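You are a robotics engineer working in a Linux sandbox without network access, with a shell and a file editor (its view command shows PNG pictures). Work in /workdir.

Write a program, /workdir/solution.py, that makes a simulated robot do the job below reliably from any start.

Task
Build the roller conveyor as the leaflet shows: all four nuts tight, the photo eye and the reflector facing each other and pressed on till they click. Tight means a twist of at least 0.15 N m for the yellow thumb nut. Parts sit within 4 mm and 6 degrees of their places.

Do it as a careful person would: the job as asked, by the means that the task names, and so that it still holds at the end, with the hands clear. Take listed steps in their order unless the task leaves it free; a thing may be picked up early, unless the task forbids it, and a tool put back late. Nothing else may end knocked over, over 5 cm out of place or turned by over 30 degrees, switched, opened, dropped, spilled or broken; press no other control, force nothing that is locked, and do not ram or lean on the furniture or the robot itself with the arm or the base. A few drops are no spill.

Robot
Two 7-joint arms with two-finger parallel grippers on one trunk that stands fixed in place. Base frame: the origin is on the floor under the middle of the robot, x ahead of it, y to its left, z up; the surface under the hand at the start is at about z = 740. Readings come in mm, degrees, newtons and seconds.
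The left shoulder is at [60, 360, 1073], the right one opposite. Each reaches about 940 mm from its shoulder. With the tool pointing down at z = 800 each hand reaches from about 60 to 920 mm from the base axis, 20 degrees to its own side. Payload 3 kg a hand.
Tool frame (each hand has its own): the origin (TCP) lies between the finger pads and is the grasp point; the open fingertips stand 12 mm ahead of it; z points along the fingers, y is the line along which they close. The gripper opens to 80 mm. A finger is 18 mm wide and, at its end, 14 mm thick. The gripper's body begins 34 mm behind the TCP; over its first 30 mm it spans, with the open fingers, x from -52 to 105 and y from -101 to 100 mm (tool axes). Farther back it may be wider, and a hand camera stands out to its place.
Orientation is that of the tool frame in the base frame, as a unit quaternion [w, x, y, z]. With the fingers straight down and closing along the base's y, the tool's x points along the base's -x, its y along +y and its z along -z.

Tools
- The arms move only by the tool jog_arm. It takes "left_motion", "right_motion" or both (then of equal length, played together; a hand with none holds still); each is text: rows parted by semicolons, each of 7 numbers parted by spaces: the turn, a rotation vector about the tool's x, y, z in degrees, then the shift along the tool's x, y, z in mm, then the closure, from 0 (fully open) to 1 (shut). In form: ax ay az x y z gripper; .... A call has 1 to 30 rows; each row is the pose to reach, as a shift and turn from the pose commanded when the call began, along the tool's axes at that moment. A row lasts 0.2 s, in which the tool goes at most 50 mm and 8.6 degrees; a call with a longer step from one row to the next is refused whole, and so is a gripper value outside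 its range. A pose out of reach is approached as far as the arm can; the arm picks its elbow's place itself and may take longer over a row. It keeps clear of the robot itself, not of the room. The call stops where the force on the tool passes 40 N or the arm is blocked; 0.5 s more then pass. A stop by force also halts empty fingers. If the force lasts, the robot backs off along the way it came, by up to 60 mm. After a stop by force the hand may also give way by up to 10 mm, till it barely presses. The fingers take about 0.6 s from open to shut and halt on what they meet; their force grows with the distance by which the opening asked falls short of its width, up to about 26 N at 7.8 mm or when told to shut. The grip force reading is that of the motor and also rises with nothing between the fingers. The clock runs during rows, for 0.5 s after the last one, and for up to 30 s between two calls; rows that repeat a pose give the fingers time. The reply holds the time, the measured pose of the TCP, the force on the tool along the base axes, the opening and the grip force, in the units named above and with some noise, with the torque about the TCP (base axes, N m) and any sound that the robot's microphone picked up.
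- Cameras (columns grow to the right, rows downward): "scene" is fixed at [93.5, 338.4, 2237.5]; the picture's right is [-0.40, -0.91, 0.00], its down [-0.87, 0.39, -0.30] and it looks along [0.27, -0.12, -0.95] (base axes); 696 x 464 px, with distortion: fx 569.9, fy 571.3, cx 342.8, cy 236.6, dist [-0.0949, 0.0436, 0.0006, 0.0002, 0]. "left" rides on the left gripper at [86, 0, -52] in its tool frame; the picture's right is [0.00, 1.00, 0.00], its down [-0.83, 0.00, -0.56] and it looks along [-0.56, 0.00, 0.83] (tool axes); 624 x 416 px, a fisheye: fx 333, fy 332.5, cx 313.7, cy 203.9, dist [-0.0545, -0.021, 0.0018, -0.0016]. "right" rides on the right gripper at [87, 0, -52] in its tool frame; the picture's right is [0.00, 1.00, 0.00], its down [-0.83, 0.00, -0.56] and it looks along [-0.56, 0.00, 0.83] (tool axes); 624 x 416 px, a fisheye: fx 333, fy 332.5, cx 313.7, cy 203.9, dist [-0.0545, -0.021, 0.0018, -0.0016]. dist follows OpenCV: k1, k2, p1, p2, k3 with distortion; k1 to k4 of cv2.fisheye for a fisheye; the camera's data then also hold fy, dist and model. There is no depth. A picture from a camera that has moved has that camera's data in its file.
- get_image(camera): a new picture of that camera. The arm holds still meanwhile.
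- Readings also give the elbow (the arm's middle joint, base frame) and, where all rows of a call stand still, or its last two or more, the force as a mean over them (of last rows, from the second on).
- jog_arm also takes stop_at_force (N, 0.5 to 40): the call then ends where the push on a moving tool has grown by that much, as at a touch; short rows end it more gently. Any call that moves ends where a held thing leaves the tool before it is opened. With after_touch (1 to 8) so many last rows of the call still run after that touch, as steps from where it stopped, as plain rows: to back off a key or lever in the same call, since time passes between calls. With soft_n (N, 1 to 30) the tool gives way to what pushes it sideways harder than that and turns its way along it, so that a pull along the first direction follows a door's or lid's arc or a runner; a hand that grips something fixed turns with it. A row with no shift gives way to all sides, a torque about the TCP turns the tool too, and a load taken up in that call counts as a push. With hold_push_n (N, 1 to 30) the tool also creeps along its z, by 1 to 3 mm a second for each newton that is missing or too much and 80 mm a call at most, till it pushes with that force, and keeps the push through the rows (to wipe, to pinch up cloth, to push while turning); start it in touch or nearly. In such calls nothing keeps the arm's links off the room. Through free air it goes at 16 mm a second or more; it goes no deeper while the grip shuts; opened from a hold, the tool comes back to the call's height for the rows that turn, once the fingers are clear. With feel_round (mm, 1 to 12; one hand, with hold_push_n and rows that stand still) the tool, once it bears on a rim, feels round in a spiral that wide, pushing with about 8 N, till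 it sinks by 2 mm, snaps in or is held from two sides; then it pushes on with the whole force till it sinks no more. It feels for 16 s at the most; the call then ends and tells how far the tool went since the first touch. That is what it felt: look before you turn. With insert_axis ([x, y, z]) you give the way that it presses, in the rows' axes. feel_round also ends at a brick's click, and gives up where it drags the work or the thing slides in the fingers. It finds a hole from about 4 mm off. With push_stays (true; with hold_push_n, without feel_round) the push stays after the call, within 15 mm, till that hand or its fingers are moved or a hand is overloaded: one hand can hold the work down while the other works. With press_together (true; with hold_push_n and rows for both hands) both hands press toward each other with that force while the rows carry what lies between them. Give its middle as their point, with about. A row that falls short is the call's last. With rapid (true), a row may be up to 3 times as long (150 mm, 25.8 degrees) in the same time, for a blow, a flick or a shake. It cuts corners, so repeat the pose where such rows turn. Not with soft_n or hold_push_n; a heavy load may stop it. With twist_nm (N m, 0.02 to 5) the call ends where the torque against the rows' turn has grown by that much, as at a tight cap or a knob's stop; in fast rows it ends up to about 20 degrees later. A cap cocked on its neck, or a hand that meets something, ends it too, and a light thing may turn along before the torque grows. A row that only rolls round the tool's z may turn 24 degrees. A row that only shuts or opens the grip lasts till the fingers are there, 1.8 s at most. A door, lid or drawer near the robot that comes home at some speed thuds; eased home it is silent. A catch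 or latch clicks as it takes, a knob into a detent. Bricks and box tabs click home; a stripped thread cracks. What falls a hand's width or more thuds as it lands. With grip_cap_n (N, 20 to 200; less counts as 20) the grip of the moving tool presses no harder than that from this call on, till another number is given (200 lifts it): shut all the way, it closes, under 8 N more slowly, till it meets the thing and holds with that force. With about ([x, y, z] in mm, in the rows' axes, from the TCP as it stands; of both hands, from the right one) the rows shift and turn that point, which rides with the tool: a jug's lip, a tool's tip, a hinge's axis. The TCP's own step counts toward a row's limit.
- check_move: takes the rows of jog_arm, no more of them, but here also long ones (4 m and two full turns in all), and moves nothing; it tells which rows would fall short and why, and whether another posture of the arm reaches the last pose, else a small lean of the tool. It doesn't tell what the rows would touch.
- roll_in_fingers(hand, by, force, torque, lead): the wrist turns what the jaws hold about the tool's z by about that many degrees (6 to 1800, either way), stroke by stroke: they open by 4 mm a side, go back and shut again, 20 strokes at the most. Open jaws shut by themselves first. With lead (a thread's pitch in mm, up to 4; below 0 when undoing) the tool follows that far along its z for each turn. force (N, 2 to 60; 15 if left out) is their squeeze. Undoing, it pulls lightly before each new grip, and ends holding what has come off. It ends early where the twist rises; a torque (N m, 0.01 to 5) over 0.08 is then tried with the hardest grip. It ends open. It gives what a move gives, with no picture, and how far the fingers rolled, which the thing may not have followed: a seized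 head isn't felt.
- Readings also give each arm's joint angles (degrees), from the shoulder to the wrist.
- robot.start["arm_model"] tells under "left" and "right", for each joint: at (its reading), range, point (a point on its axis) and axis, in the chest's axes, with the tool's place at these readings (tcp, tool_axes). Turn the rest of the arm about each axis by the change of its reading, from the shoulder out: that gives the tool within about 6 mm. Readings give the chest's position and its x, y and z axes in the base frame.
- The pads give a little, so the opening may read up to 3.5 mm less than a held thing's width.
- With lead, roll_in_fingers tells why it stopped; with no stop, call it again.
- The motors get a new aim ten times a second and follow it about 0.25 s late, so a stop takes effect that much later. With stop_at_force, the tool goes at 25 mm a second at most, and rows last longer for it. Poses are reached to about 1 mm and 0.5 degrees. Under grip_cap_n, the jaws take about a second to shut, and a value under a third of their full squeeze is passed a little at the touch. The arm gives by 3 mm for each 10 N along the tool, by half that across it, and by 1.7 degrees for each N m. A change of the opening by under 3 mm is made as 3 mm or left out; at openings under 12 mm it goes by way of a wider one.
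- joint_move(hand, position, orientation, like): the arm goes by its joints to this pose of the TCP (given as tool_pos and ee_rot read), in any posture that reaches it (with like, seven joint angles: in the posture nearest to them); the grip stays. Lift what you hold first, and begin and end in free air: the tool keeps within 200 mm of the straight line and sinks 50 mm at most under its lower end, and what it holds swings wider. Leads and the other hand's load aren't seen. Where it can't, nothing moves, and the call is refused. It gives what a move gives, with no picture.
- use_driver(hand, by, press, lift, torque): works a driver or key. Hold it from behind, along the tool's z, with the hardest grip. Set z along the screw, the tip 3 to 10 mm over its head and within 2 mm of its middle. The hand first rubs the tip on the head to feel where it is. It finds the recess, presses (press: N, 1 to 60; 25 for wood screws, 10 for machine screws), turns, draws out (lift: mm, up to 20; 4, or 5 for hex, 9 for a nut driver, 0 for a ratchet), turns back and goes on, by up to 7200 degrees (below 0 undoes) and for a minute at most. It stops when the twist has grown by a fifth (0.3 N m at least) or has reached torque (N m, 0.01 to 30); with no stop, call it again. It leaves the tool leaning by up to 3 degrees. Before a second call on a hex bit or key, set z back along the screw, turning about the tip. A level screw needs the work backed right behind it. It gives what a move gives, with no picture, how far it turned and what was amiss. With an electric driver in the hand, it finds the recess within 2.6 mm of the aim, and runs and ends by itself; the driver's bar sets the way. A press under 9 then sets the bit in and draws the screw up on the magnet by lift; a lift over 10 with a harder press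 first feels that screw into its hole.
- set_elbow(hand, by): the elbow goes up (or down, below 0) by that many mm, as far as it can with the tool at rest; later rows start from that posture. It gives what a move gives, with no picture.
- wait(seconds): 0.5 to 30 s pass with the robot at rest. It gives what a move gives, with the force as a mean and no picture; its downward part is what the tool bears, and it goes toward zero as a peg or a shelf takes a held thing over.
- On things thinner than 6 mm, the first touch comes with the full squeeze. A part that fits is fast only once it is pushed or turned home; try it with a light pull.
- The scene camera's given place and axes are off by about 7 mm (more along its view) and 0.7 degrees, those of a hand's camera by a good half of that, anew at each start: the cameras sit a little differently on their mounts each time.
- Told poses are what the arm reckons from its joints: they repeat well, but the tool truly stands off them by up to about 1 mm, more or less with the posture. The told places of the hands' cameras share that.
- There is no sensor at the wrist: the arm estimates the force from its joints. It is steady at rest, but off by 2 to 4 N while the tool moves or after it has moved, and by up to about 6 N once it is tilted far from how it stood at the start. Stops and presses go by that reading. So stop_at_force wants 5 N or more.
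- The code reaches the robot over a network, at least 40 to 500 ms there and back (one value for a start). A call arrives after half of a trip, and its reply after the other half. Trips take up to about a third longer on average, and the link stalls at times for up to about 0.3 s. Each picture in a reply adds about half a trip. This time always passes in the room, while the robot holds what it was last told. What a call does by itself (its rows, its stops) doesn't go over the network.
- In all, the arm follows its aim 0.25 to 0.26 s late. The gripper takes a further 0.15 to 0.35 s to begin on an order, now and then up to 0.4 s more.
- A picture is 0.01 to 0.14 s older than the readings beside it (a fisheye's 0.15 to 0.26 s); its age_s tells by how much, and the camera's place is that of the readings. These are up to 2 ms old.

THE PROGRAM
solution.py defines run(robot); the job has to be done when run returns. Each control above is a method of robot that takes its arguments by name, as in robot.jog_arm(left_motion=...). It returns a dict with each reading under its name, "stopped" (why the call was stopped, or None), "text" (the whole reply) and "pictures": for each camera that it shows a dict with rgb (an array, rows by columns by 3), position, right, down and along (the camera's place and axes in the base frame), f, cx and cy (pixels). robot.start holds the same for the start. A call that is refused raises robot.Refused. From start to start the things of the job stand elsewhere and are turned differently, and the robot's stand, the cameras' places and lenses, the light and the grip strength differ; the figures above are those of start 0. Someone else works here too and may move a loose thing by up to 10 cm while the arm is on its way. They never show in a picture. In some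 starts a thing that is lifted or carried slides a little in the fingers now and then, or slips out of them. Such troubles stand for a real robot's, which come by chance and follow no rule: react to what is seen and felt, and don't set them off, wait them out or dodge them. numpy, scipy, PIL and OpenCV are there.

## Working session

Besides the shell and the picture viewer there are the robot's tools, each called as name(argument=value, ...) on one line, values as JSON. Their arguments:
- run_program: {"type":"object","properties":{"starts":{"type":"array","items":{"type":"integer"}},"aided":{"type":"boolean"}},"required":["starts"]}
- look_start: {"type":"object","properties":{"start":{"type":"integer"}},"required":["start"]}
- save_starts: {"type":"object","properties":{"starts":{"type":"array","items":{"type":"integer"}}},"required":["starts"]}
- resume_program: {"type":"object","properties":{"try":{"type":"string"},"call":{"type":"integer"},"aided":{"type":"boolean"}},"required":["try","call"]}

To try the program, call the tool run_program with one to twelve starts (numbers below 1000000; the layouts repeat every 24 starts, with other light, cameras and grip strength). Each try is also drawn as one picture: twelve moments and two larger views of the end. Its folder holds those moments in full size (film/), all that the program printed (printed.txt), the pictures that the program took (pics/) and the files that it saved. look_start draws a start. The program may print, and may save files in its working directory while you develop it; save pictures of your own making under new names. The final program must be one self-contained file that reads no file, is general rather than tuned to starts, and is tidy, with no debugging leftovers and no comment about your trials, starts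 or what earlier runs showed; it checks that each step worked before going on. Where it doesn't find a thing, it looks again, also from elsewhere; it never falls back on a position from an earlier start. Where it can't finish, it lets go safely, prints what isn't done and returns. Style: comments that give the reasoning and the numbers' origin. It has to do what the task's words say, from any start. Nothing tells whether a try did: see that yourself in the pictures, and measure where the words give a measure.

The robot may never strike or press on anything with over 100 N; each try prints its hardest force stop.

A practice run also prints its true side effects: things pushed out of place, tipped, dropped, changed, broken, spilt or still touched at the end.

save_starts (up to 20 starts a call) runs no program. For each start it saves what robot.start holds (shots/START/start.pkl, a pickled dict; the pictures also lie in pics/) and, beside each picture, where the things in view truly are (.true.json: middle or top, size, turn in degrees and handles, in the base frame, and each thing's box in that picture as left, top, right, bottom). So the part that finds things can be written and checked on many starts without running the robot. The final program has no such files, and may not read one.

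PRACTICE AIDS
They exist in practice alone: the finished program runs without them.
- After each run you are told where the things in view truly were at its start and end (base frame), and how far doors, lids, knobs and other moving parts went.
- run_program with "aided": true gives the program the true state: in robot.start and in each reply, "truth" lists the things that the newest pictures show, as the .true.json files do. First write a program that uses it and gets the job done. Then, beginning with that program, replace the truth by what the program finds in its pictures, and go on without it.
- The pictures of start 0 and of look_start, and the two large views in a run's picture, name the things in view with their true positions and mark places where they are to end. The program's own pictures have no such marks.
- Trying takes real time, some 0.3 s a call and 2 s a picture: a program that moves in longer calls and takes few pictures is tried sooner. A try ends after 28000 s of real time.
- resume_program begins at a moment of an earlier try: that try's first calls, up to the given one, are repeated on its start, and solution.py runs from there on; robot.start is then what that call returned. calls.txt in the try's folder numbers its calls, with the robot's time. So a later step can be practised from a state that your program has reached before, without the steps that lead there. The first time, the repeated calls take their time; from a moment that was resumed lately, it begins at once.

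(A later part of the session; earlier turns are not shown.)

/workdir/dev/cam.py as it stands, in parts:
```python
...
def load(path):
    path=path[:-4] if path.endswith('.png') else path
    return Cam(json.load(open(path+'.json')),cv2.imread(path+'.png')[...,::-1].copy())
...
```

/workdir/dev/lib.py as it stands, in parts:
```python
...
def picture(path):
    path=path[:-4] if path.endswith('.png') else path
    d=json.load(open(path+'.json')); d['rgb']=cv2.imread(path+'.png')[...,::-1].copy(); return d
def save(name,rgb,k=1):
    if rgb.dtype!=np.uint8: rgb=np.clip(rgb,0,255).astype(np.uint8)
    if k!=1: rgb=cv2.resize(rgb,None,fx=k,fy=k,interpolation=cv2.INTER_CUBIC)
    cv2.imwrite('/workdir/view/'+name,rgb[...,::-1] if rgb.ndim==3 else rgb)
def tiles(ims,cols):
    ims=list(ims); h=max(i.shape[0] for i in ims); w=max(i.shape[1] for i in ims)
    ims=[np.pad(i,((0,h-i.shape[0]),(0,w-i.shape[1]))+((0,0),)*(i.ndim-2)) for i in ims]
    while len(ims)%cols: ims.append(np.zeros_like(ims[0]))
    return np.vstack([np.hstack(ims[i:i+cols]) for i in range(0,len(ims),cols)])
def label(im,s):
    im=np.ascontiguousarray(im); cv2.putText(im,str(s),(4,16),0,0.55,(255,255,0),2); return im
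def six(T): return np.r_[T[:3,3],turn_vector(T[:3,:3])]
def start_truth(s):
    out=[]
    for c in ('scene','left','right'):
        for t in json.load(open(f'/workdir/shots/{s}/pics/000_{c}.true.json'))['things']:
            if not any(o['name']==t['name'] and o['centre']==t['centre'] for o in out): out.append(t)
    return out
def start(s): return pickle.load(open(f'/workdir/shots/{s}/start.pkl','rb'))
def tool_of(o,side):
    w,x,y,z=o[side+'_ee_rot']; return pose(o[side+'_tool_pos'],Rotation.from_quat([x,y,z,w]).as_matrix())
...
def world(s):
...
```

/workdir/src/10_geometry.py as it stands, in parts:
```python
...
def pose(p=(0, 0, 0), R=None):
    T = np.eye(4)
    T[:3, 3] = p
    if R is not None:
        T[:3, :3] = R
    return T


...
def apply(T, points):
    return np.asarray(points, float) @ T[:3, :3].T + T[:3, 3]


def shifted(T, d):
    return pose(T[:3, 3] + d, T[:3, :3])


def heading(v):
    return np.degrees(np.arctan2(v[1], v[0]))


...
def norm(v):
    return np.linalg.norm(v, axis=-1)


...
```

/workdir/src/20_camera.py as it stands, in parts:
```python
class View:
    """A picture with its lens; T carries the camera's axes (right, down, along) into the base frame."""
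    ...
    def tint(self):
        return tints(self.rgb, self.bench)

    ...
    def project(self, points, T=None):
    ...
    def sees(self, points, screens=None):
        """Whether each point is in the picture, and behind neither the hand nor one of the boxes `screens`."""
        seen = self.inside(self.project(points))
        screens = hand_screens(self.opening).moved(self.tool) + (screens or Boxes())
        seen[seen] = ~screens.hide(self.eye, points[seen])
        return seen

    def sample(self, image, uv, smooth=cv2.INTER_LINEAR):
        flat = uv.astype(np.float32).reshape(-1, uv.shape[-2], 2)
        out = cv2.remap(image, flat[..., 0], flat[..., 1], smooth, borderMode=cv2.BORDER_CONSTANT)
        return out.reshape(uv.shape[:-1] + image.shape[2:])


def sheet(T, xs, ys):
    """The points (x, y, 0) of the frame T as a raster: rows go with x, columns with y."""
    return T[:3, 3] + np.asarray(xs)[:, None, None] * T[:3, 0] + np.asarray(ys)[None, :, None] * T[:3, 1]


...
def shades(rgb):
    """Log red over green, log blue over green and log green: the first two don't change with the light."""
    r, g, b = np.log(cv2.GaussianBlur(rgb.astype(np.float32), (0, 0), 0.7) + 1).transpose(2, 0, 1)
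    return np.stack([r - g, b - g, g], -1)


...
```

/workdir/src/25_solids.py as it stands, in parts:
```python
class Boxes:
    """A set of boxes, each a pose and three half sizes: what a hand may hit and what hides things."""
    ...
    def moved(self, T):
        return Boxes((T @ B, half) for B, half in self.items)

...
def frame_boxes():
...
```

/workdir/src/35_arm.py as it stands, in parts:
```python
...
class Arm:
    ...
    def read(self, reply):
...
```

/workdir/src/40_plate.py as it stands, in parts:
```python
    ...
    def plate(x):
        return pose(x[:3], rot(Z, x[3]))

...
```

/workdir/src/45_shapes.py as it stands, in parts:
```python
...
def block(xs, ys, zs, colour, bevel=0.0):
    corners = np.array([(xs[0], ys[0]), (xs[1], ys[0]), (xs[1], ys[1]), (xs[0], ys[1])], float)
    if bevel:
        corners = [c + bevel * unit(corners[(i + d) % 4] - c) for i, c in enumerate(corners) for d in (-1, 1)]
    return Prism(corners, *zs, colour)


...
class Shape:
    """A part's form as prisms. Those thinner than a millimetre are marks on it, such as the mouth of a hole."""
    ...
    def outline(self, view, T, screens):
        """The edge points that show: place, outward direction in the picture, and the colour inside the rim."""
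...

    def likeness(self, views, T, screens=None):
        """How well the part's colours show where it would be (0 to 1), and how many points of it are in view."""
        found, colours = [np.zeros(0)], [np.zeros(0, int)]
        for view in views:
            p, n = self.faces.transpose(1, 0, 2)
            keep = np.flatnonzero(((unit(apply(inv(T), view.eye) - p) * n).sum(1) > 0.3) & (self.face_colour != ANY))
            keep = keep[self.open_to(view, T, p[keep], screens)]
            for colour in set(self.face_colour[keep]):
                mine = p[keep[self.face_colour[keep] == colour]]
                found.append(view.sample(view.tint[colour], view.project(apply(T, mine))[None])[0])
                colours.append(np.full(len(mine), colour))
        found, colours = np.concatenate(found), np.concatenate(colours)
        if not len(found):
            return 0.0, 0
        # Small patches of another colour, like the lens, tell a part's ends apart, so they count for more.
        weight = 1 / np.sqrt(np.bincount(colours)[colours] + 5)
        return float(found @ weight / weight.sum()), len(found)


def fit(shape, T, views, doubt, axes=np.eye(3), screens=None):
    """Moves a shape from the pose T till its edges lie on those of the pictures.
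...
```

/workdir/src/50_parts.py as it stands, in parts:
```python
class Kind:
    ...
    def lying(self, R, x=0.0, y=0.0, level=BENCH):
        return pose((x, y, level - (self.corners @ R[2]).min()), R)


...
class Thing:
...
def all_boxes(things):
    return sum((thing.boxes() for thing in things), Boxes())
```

View /workdir/view/a.png

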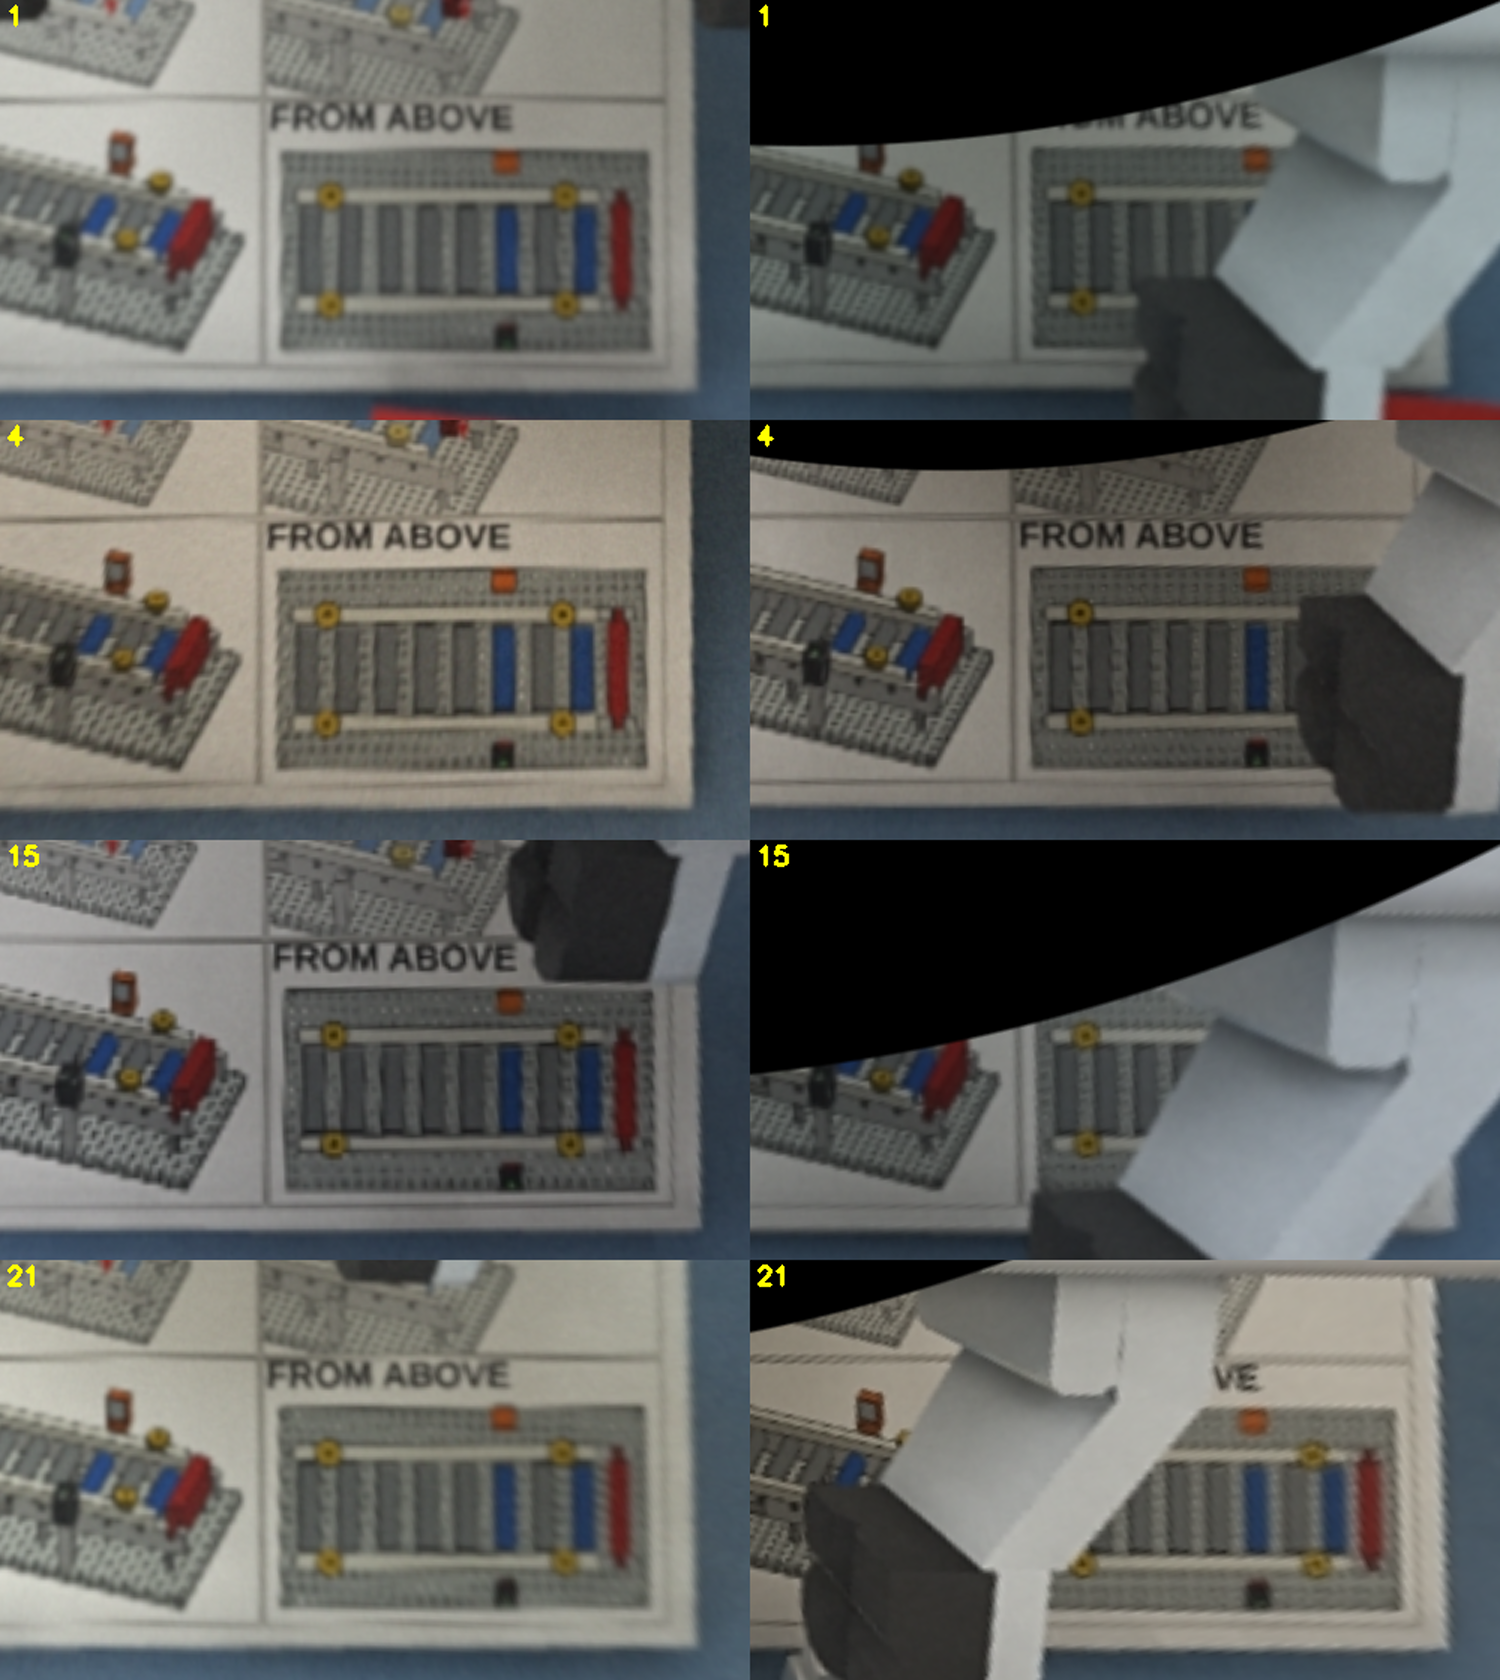

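```bash
cd /workdir; cat > src/55_search.py <<'EOF'
class Chart:
    """The pictures laid over one another on a level, in the frame's axes, to search for outlines in."""
    STEP = 2.0

    def __init__(self, views, plate, level, xs, ys, screens):
        self.xs, self.ys = np.arange(*xs, self.STEP), np.arange(*ys, self.STEP)
        self.frame = pose((*plate[:2, 3], level), plate[:3, :3])
        points = sheet(self.frame, self.xs, self.ys)
        self.layers = []
        for view in views:
            toward = view.eye - points
            # A steep, near view shows a thing best and displaces its top least.
            weight = view.sees(points, screens) * (toward[..., 2] / norm(toward)) ** 6 * (400 / toward[..., 2]) ** 2
            self.layers.append((view, view.project(points), weight.astype(np.float32)))
        self.weight = sum(layer[2] for layer in self.layers)

    def shows(self, *colours):
        """From 1 where one of the colours shows to -1 where none does; 0 where nothing was seen."""
        total = sum(weight * view.sample(np.minimum(sum(view.tint[c] for c in colours), 1), uv)
                    for view, uv, weight in self.layers)
        return (2 * total - self.weight) / (self.weight + 1e-3)

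    def peaks(self, image, stencil, reach, yaws, count, least):
        """The poses at which stencil(x, y) fits the image best, with their scores."""
        grid = np.arange(-reach, reach + 1, self.STEP)
        best, turn = np.full(image.shape, -9, np.float32), np.zeros(image.shape)
        for yaw in yaws:
            kernel = stencil(*(sheet(np.eye(4), grid, grid) @ rot(Z, yaw)).transpose(2, 0, 1)[:2])
            score = cv2.filter2D(image, -1, kernel.astype(np.float32), borderType=cv2.BORDER_CONSTANT)
            turn[score > best] = yaw
            best = np.maximum(best, score)
        tops = np.argwhere((best == ndimage.maximum_filter(best, 9)) & (best > least))
        tops = sorted(map(tuple, tops), key=lambda k: -best[k])[:count]
        return [self.frame @ pose((self.xs[i], self.ys[j], 0), rot(Z, turn[i, j])) for i, j in tops]


def patch(length, width):
    """A stencil for a patch of this size that stands apart; a perfect fit scores 1."""
    def stencil(x, y):
        out = np.maximum(np.abs(x) - length / 2, np.abs(y) - width / 2)
        inside, around = out < -1, (out > 3) & (out < 9)
        return 0.65 * inside / inside.sum() - 0.35 * around / around.sum()
    return stencil


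def best_views(views, point, screens, count=3):
    def merit(view):
        toward = view.eye - point
        around = point + 14 * np.array([X, -X, Y, -Y, Z])
        return view.sees(around, screens).mean() ** 3 * (toward[2] / norm(toward)) ** 2 / norm(toward)
    ranked = sorted(((merit(view), i) for i, view in enumerate(views)), reverse=True)
    return [views[i] for m, i in ranked[:count] if m > 0.08 * ranked[0][0]]


def settle_on(kind, T, views, screens, doubt=4.0):
    """Fits a loose thing near the pose T. Returns its pose and how well it shows there (0 to 1)."""
    flat = pose(R=rot(Z, heading(T[:3, 0])))[:3, :3]
    spin = 0 if kind is NUT and abs(T[2, 2]) > 0.9 else min(25 * doubt / np.abs(kind.corners).max(), 12)
    # A roller may have an end on a tray; all else lies flat.
    lift, tilt = (0.3, 0) if kind not in ROLLERS else (3, 3) if len(views) > 1 else (0.5, 0.5)
    T, share = fit(kind.shape, T, views, [doubt, doubt, lift, 0, tilt, spin], flat, screens)
    return T, np.sqrt(share * kind.shape.likeness(views, T, screens)[0])


def recognise(kind, spot, views, screens):
    """The best pose of this kind of thing at a spot that the chart suggests, and its score."""
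    views = best_views(views, spot[:3, 3], screens)
    if not views:
        return spot, 0.0
    yaws = range(0, 360, 20) if kind in SENSORS else (0, 180) if kind is STOP else (0,)
    levels = (BENCH, BENCH + 8) if kind in ROLLERS else (BENCH,)
    guesses = [kind.lying(spot[:3, :3] @ rot(Z, yaw) @ rest, *spot[:2, 3], level)
               for rest in kind.rests for yaw in yaws for level in levels]
    if len(guesses) > 8:
        guesses = sorted(guesses, key=lambda T: -kind.shape.likeness(views[:2], T, screens, apart=True)[0])[:8]
    fits = [settle_on(kind, T, views, screens) for T in guesses]
    return max(fits, key=lambda f: f[1] + 0.02 * (abs(f[0][2] @ np.r_[kind.rests[0][2], 0]) > 0.9))


def find_things(chart, views, wanted, known, screens):
    """Searches the chart for wanted[kind] more things of each kind, apart from those already known."""
    found = []
    for kind, count in wanted.items():
        if count <= 0:
            continue
        length, width = np.abs(kind.rests[0] @ np.ptp(kind.corners, axis=0))[:2]
        length = length if kind in (RAIL, NUT, TRAY) or kind in SENSORS else 88
        yaws = (0,) if kind is NUT else np.arange(0, 180, min(500 / length, 15))
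        image = chart.shows(kind.colour)
        taken = all_boxes(t for t in known + found if t.kind is not TRAY)
        points = sheet(chart.frame, chart.xs, chart.ys)
        for B, half in taken.items:
            image[(np.abs((points - B[:3, 3]) @ B[:3, :3]) < half + 3 + 20 * np.abs(B[2, :3])).all(-1)] = 0 if kind is TRAY else -0.3
        spots = chart.peaks(image, patch(length, width), 2 * int(np.hypot(length, width) / 4) + 12, yaws, 2 * count + 4, 0.3)
        for spot in spots:
            others = all_boxes(t for t in known + found if (t.kind is TRAY) == (kind is TRAY))
            if count and others.gap(spot[:3, 3] - 5 * Z) > 4:
                T, score = recognise(kind, spot, views, screens + (Boxes() if kind is not TRAY else taken))
                if DEBUG: print('   ', kind.name, T[:3, 3], round(score, 2))
                if score > 0.6 and others.gap(T[:3, 3]) > 4:
                    found.append(Thing(kind, T))
                    found[-1].score = score
                    count -= 1
    return found


LEAFLET = Shape(block((0, 2), (-210.5, 210.5), (0, 297), WHITE))        # an A3 sheet, leaning back 28 degrees


def find_leaflet(chart, views, screens):
    """The leaflet's pose, by its lower edge: white behind it, and bench before it and beside it."""
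    def stencil(x, y):
        inside = (np.abs(y) < 208) & (x > 1) & (x < 14)
        around = ((np.abs(y) < 208) & (x < -1) & (x > -9)) | ((np.abs(np.abs(y) - 228) < 14) & (np.abs(x) < 14))
        return 0.5 * inside / inside.sum() - 0.5 * around / around.sum()

    fits = [fit(LEAFLET, pose((*spot[:2, 3], BENCH), spot[:3, :3] @ rot(Y, 28.3)), views, [3, 6, 0, 0, 0.3, 1.2], screens=screens)
            for spot in chart.peaks(chart.shows(WHITE, GREY), stencil, 246, np.arange(-35, 36, 1.0), 2, 0.4)]
    T, share = max(fits, key=lambda f: f[1], default=(None, 0))
    return T if share > 0.5 else None


def read_leaflet(view, leaflet):
    """From the panel FROM ABOVE: the slots of the blue rollers, and the side (x) of the reflector's post.

    The panel draws the frame at 0.345 of its size, and its four yellow nuts serve as marks."""
    def on_panel(x, y, shift):
        drawn = np.stack(np.broadcast_arrays(0, 0.345 * y - 135.2, 0.345 * x + 46.7), -1)
        return apply(leaflet, drawn + shift)

    def colour_at(image, points):
        return view.sample(image, view.project(points)) * view.sees(points)

    shifts = np.array(list(product([0], np.arange(-12, 12.1, 0.5), np.arange(-8, 8.1, 0.5))))
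    nuts = np.array([(x + a, y + b) for x in (-BAR_X, BAR_X) for y in STUD_Y for a, b in ((7, 0), (-7, 0), (0, 7), (0, -7))])
    shade = shades(view.rgb) - view.bench.astype(np.float32)
    blueness = shade[..., 1] - shade[..., 0] + 0.37
    marks = -colour_at(blueness, on_panel(*nuts.T, shifts[:, None])).clip(-1, 0).reshape(-1, 4, 4).mean(2)
    k = marks.sum(1).argmax()
    slots = colour_at(blueness, on_panel(np.arange(-30, 31, 5.0), SLOT_Y[:, None], shifts[k])).mean(1)
    posts = colour_at(blueness, on_panel(np.array([[-POST_X], [POST_X]]), POST_Y + np.arange(-6, 7, 3.0), shifts[k])).mean(1)
    order = np.argsort(-slots)
    if DEBUG: print(shifts[k], marks[k], slots, posts)
    if marks[k].min() < 0.25 or slots[order[1]] - slots[order[2]] < 0.25 or abs(posts[0] - posts[1]) < 0.3:
        return None
    return sorted(order[:2]), 1 if posts[1] < posts[0] else -1
EOF
cat > /tmp/p.py <<'EOF'
s=open('/workdir/src/45_shapes.py').read()
s=s.replace("def likeness(self, views, T, screens=None):","def likeness(self, views, T, screens=None, apart=False):")
s=s.replace('''                colours.append(np.full(len(mine), colour))
''','''                colours.append(np.full(len(mine), colour))
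            if apart:
                p, normal, colour = self.outline(view, T, screens)
                main = self.pieces[0].colour
                beyond = view.project(apply(T, p)) + normal * 3 * view.focal / norm(view.eye - T[:3, 3])
                if (colour == main).any():
                    found.append(1 - view.sample(view.tint[main], beyond[None, colour == main])[0])
                    colours.append(np.full(len(found[-1]), ANY))
''')
open('/workdir/src/45_shapes.py','w').write(s)
EOF
python3 /tmp/p.py; echo "DEBUG=False" >> dev/lib.py
cat > dev/t14.py <<'EOF'
exec(open('/workdir/dev/lib.py').read())
DEBUG=len(sys.argv)>1
def leaflet_boxes(T):
    return Boxes([box((0,3),(-211,211),(0,297))]).moved(T)+Boxes([box((20,195),(-211,211),(0,35)),box((110,195),(-211,211),(0,205))]).moved(T@pose(R=rot(Y,-28.3)))
W={}
for s in (map(int,sys.argv[1:]) if DEBUG else range(24)):
    V,P=world(s)
    if V is None: continue
    t0=time.time()
    views=[V[k] for k in (0,1,2,8,9,10,7,15,16)]; scr=frame_boxes().moved(P)
    ch=Chart(views,P,740,(60,340),(-420,420),scr); L=find_leaflet(ch,views,scr)
    if L is None: print(s,'no leaflet'); continue
    r=read_leaflet(V[16],L); t1=time.time()
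    scr=scr+leaflet_boxes(L)
    ch=Chart(views,P,753,(-285,420),(-600,600),scr); t2=time.time()
    th=find_things(ch,views,{k:k.count for k in PARTS+(TRAY,)},[],scr); t3=time.time()
    W[s]=(P,L,[(t.kind.name,t.T) for t in th])
    e=[]
    for t in start_truth(s):
        d=min(norm(x.T[:3,3]-t['centre']) for x in th if x.kind.name.split()[-1] in t['name']) if any(x.kind.name.split()[-1] in t['name'] for x in th) else 999
        if d>3.2: e.append(f"{t['name']} {t['centre']} {d:.0f}")
    print(s,'leaf',(L[:2,3]-P[:2,3]).round(),round(heading(L[:3,1])-90),r and (list(map(int,r[0])),r[1]),len(th),'min %.2f'%min(t.score for t in th),[k.name for k in PARTS+(TRAY,) if sum(t.kind is k for t in th)<k.count],e,'%.0f %.0f %.0f'%(t1-t0,t2-t1,t3-t2),flush=True)
if not DEBUG: pickle.dump(W,open('/workdir/dev/worlds.pkl','wb'))
EOF
time python3 dev/t14.py 1
```

```text
[0.  0.5 0. ] [0.86 0.89 0.93 0.94] [0.04 0.04 0.03 0.03 0.03 0.99 0.02 1.  ] [ 0.02 -1.32]
    rail [488.8   10.89 747.81] 0.82
    rail [416.36 -19.63 747.81] 0.86
    end stop [734.33 -96.76 763.05] 0.98
    reflector [ 543.82 -318.16  751.96] 0.78
    nut [514.73 209.65 747.98] 0.95
    nut [458.3  196.03 747.87] 0.96
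    nut [380.52 187.7  747.93] 0.85
    nut [555.54 377.44 747.88] 0.94
    blue roller [ 605.15 -184.94  752.31] 0.74
    blue roller [403.56 261.65 749.57] 0.74
    grey roller [804.42 358.12 750.53] 0.79
    grey roller [486.6  471.56 748.41] 0.66
    grey roller [ 470.53 -404.05  750.81] 0.75
    grey roller [ 397.05 -278.87  750.94] 0.74
    grey roller [ 711.17 -462.2   747.9 ] 0.75
    grey roller [725.89 108.45 749.44] 0.71
    photo eye [ 498.15 -229.2   751.95] 0.72
    tray [ 643.82 -309.53  744.04] 0.97
    tray [643.93 319.63 744.03] 0.94
1 leaf [163.  47.] 1 ([5, 7], 1) 19 min 0.66 [] ['grey roller [712.0, -461.0, 751.0] 3'] 2 2 13
real	0m17.744s
user	0m17.234s
sys	0m0.272s
```

```bash
cd /workdir; time python3 dev/t14.py
```

```text
0 leaf [181. 102.] -3 ([5, 7], 1) 19 min 0.71 [] [] 2 1 11
1 leaf [163.  47.] 1 ([5, 7], 1) 19 min 0.66 [] ['grey roller [712.0, -461.0, 751.0] 3'] 2 1 12
2 leaf [164.  90.] 0 ([5, 7], 1) 19 min 0.72 [] [] 1 1 11
3 leaf [135. -96.] 4 ([5, 7], 1) 19 min 0.67 [] ['grey roller [529.0, 278.0, 759.0] 6', 'grey roller [586.0, 199.0, 751.0] 3', 'grey roller [688.0, 304.0, 751.0] 3', 'blue roller [542.0, 346.0, 759.0] 4'] 1 1 10
4 leaf [156. 108.] -1 ([5, 7], 1) 18 min 0.71 ['photo eye'] ['grey roller [570.0, 295.0, 759.0] 7', 'black photo eye [358.0, -471.0, 752.0] 999'] 2 2 12
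5 leaf [186. -46.] 9 ([5, 7], 1) 19 min 0.64 [] [] 2 1 16
6 leaf [180. -88.] -6 ([5, 7], 1) 18 min 0.67 ['reflector'] ['black photo eye [506.0, -424.0, 752.0] 614'] 1 2 18
7 leaf [172.   2.] -1 ([5, 7], 1) 19 min 0.66 [] [] 2 1 10
8 leaf [193.  -1.] -2 ([5, 7], 1) 19 min 0.60 [] ['grey roller [575.0, -133.0, 757.0] 85', 'blue roller [699.0, 467.0, 751.0] 4'] 2 1 13
9 leaf [164. -29.] -10 ([5, 7], 1) 19 min 0.60 [] ['black photo eye [474.0, -185.0, 752.0] 277'] 1 2 13
10 leaf [128. -43.] 4 ([5, 7], 1) 19 min 0.72 [] ['grey roller [542.0, 377.0, 751.0] 5', 'blue roller [676.0, 306.0, 759.0] 5'] 1 1 11
11 leaf [127. -27.] 6 ([5, 7], 1) 19 min 0.69 [] ['grey roller [555.0, -20.0, 751.0] 188', 'black photo eye [634.0, -419.0, 752.0] 3'] 1 1 13
12 leaf [144.  92.] -10 ([5, 7], 1) 19 min 0.70 [] [] 1 2 12
13 leaf [133. -10.] 9 ([5, 7], 1) 19 min 0.66 [] [] 2 3 14
14 leaf [195.  12.] -2 ([5, 7], 1) 19 min 0.63 [] ['grey roller [645.0, 435.0, 759.0] 4', 'grey roller [577.0, -420.0, 751.0] 5', 'grey roller [705.0, 286.0, 753.0] 4', 'grey roller [564.0, -337.0, 756.0] 5'] 2 2 11
15 leaf [191.  -9.] 0 ([5, 7], 1) 19 min 0.66 [] ['blue roller [795.0, -135.0, 751.0] 3'] 2 2 17
16 leaf [188.  45.] 3 ([5, 7], 1) 19 min 0.63 [] ['grey roller [641.0, 240.0, 759.0] 43', 'grey roller [482.0, -264.0, 751.0] 3', 'black photo eye [384.0, -246.0, 752.0] 5'] 1 1 16
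17 leaf [187.  56.] 2 ([5, 7], 1) 19 min 0.65 [] [] 2 1 13
19 leaf [181. -14.] -9 ([5, 7], 1) 19 min 0.68 [] ['grey roller [552.0, 439.0, 751.0] 3', 'grey roller [440.0, -389.0, 751.0] 4', 'grey roller [470.0, 207.0, 751.0] 3', 'black photo eye [598.0, -359.0, 752.0] 4'] 1 1 11
20 leaf [151.  63.] 3 ([5, 7], 1) 19 min 0.65 [] ['grey roller [526.0, 429.0, 751.0] 7', 'grey roller [584.0, 244.0, 759.0] 8', 'grey roller [780.0, 326.0, 751.0] 3', 'blue roller [435.0, 172.0, 751.0] 4', 'yellow thumb nut [364.0, 195.0, 748.0] 4', 'yellow thumb nut [354.0, 293.0, 748.0] 4', 'yellow thumb nut [434.0, 287.0, 748.0] 3', 'black photo eye [352.0, -461.0, 752.0] 4'] 2 1 12
21 leaf [143. -73.] 1 ([5, 7], 1) 19 min 0.68 [] ['grey roller [510.0, 422.0, 751.0] 4', 'black photo eye [452.0, -409.0, 752.0] 5'] 2 2 10
22 leaf [181.  89.] 7 ([5, 7], 1) 19 min 0.63 [] ['grey roller [512.0, 377.0, 751.0] 3', 'black photo eye [369.0, -126.0, 752.0] 8'] 1 1 11
23 leaf [176. -40.] -5 ([5, 7], 1) 19 min 0.66 [] [] 1 1 16
real	6m7.114s
user	5m55.050s
sys	0m2.195s
```

```bash
cd /workdir; cat >> dev/lib.py <<'EOF'
def draw(v,shape,T,r=40,screens=None,size=300,gamma=.7):
    uv=v.project(T[:3,3]); d=norm(v.eye-T[:3,3]); k=size/2/(333*r/d)
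    M=np.array([[-k,0,size/2+k*uv[0]],[0,-k,size/2+k*uv[1]]])
    im=cv2.warpAffine(v.rgb,M,(size,size),flags=cv2.INTER_CUBIC); im=(255*(im/255)**gamma).astype(np.uint8)
    if shape is None: return im
    p,n,c=shape.outline(v,T,screens)
    for q,cc in zip(v.project(apply(T,p))@M[:,:2].T+M[:,2],c): cv2.circle(im,(int(q[0]*4),int(q[1]*4)),4,(0,255,0) if cc else (255,0,255),-1,shift=2)
    return im
KINDS={k.name:k for k in PARTS+(TRAY,)}
def shot(path,s=0,state=None):
    side='left' if 'left' in path.split('/')[-1] else 'right'
    st=start(s); v=View(picture(path)); m=inv(tool_of(st,side))@View(st['pictures'][side]).told
    C=pickle.load(open(state or '/workdir/dev/state0.pkl','rb')); mount,b=C[side]
    v.tool=shifted(v.told@inv(m),b); v.T=v.tool@mount; v.bench=shot.bench[side]; return v
EOF
cat > dev/t15.py <<'EOF'
exec(open('/workdir/dev/lib.py').read())
V,P=world(0); shot.bench={'left':V[0].bench,'right':V[8].bench}
F=sorted(glob.glob('/workdir/runs/010_start0/pics/*right.png'))[-6:]; print(F)
ims=[]
for f,T,w in ((F[0],pose((534,-408,751),rot(Z,69)),50),(F[1],pose((534,-408,751),rot(Z,69)),21),(F[3],None,21),(F[5],pose((565,167,802)),29)):
    v=shot(f); v.opening=w
    if T is None: T=v.tool@pose((0,0,4),np.diag([-1,1,-1.]))
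    T2,sh=fit(GREY_ROLLER.shape,T,[v],[2,2,1,0,1,1],T[:3,:3]); print(six(inv(T)@T2),sh,GREY_ROLLER.shape.likeness([v],T2))
    ims.append(draw(v,GREY_ROLLER.shape,T2,65,size=480))
W=pickle.load(open('/workdir/dev/worlds.pkl','rb'))
for s,c,kind,yaw in ((4,(358,-471,752),EYE,0),(9,(474,-185,752),EYE,0),(11,(555,-20,751),GREY_ROLLER,90),(8,(575,-133,757),GREY_ROLLER,0),(16,(641,240,759),GREY_ROLLER,0),(20,(526,429,751),GREY_ROLLER,0),(6,(506,-424,752),EYE,0),(4,(570,295,759),GREY_ROLLER,0)):
    V,P=world(s); views=best_views([V[k] for k in (0,1,2,8,9,10,7,15,16)],np.array(c),frame_boxes().moved(P))
    near=min(W[s][2],key=lambda t:norm(t[1][:3,3]-c))
    ok=norm(near[1][:3,3]-c)<50
    ims.append(label(draw(views[0],KINDS[near[0]].shape if ok else None,near[1] if ok else pose(c),70,size=480),f'{s} {near[0] if ok else ""}'))
save('a.png',tiles(ims,4))
EOF
python3 dev/t15.py
```

```text
['/workdir/runs/010_start0/pics/032_right.png', '/workdir/runs/010_start0/pics/041_right.png', '/workdir/runs/010_start0/pics/043_right.png', '/workdir/runs/010_start0/pics/047_right.png', '/workdir/runs/010_start0/pics/053_right.png', '/workdir/runs/010_start0/pics/056_right.png']
[-0.08  0.39 -0.1  -0.    0.33 -0.66] 0.727810650887574 (0.9399461532061084, 65)
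[-0.61  0.29 -0.42 -0.    0.15 -0.62] 0.78125 (0.8036045949082083, 65)
[-0.37  0.71 -0.56  0.   -0.19 -0.42] 0.6770186335403726 (0.9114053324809133, 65)
[ 0.24  0.17 -0.    0.    0.53 -0.41] 0.6402116402116402 (0.9441013324437721, 72)
```

View /workdir/view/a.png

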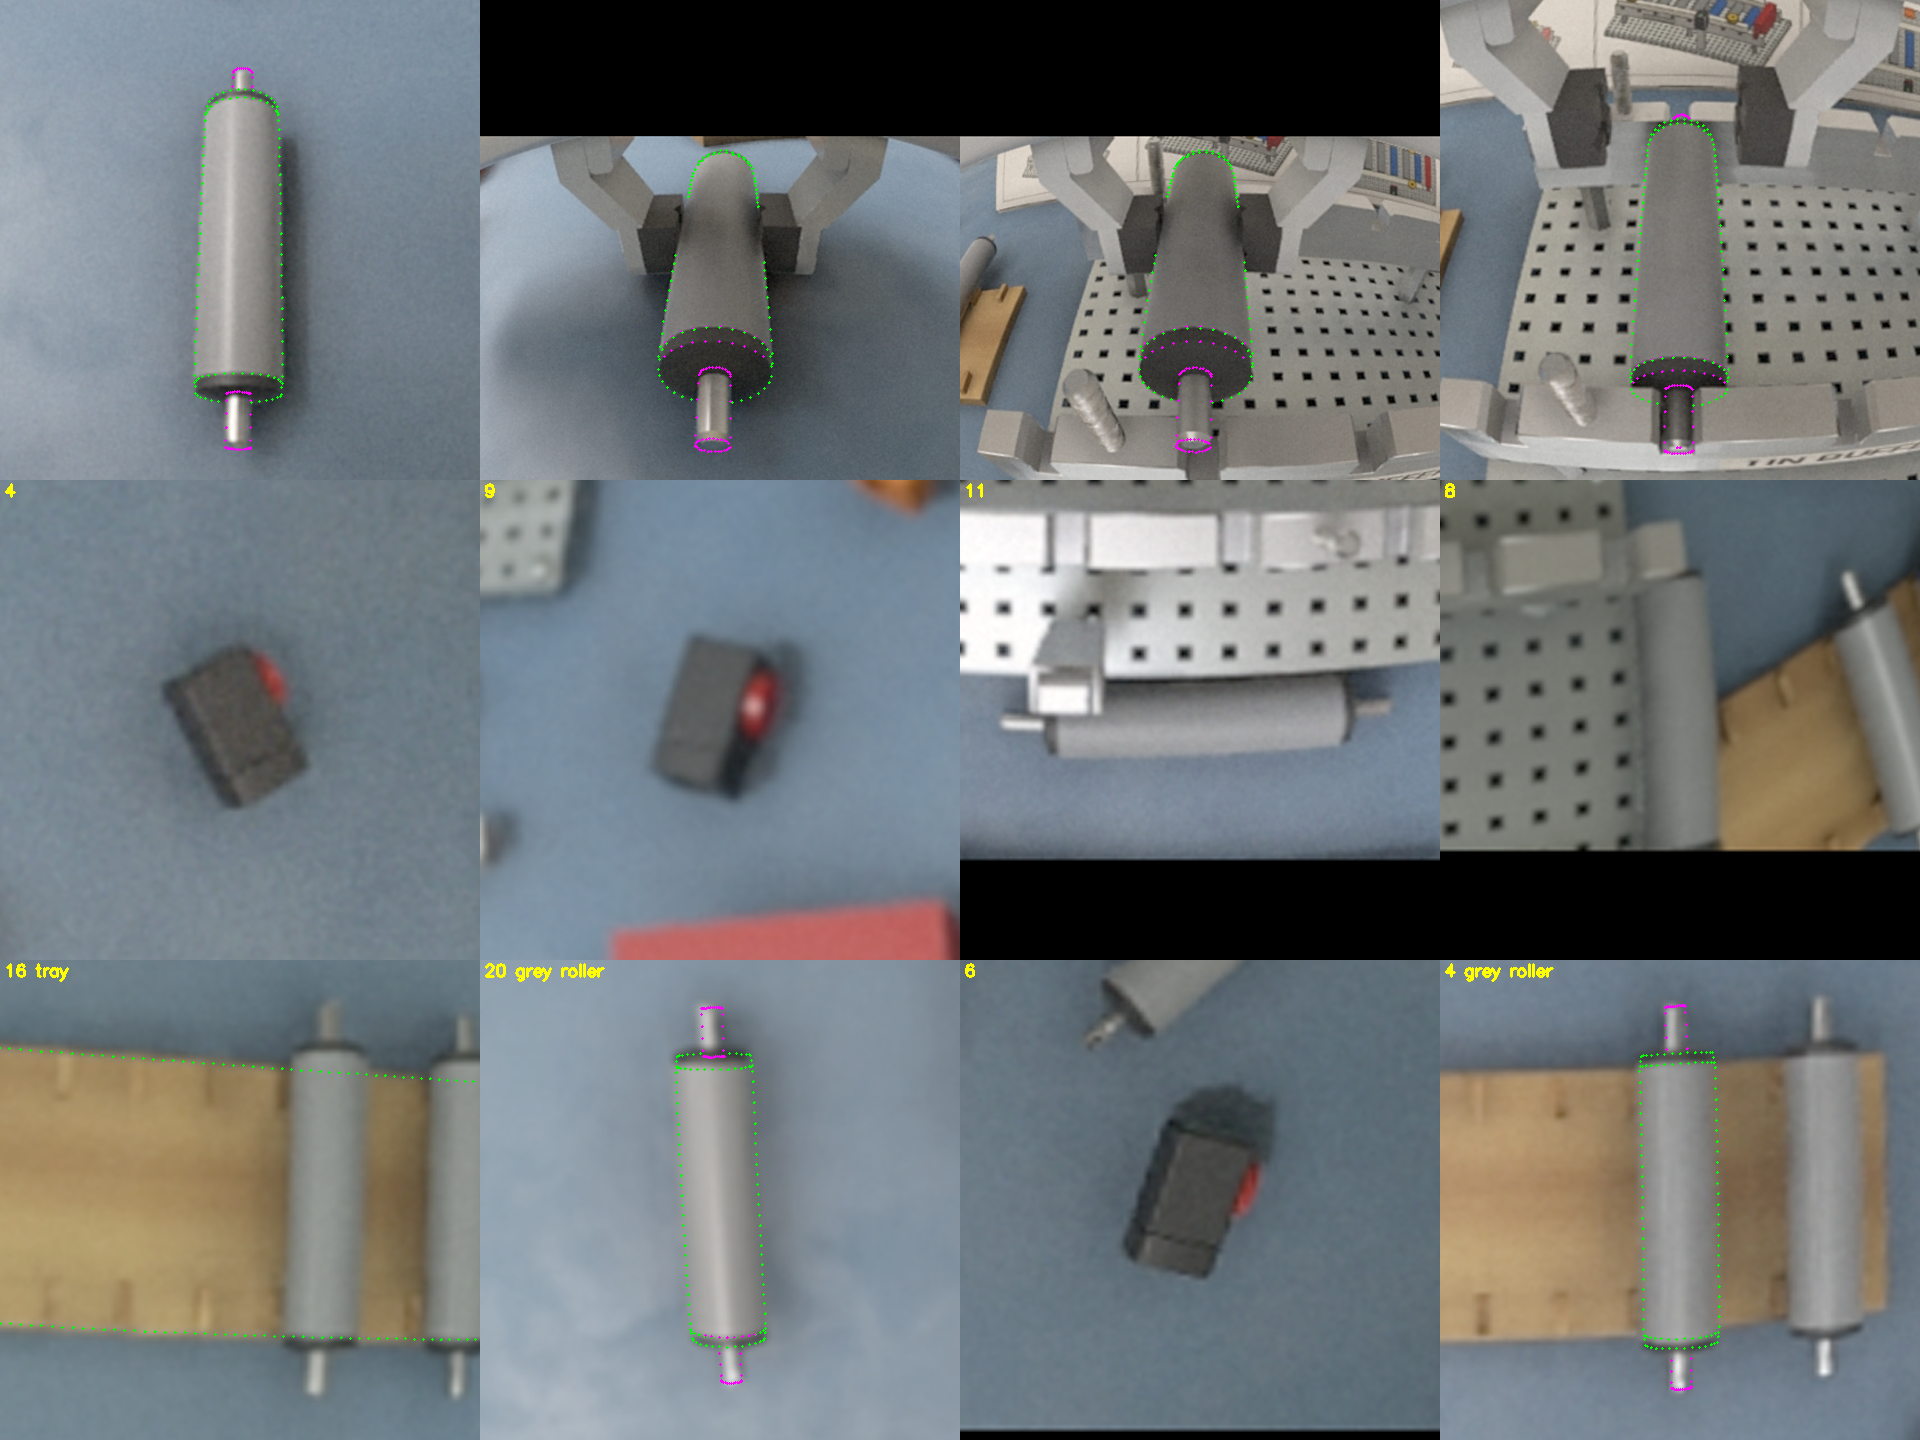

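```bash
cd /workdir; ls; wc -l src/*.py; ls dev runs | head -100
```

```text
dev
pics
runs
shots
solution.py
src
start0
view
   64 src/10_geometry.py
   12 src/15_sizes.py
  113 src/20_camera.py
   59 src/25_solids.py
   57 src/30_kin.py
   85 src/35_arm.py
  118 src/40_plate.py
  180 src/45_shapes.py
   53 src/50_parts.py
  146 src/55_search.py
  887 total
dev:
__pycache__
base.py
c1.py
c2.py
cal0.pkl
calib.pkl
calib.py
cam.py
lib.py
m1.py
m2.py
m3.py
m4.py
m5.py
mont.py
mv.py
plates.pkl
reg.py
state0.pkl
survey_prog.py
t1.py
t10.py
t11.py
t12.py
t13.py
t14.py
t15.py
t2.py
t3.py
t4.py
t5.py
t6.py
t7.py
t8.py
t9.py
tk.py
truth.py
views0.pkl
views1.pkl
worlds.pkl

runs:
002_start1
004_start0
005_start0
006_start0
007_start0
008_start0
008_start1
008_start10
008_start11
008_start2
008_start3
008_start4
008_start5
008_start6
008_start7
008_start8
008_start9
009_start12
009_start13
009_start14
009_start15
009_start16
009_start17
009_start18
009_start19
009_start20
009_start21
009_start22
009_start23
010_start0
011_start0
012_start0
013_start0
014_start0
015_start0
```

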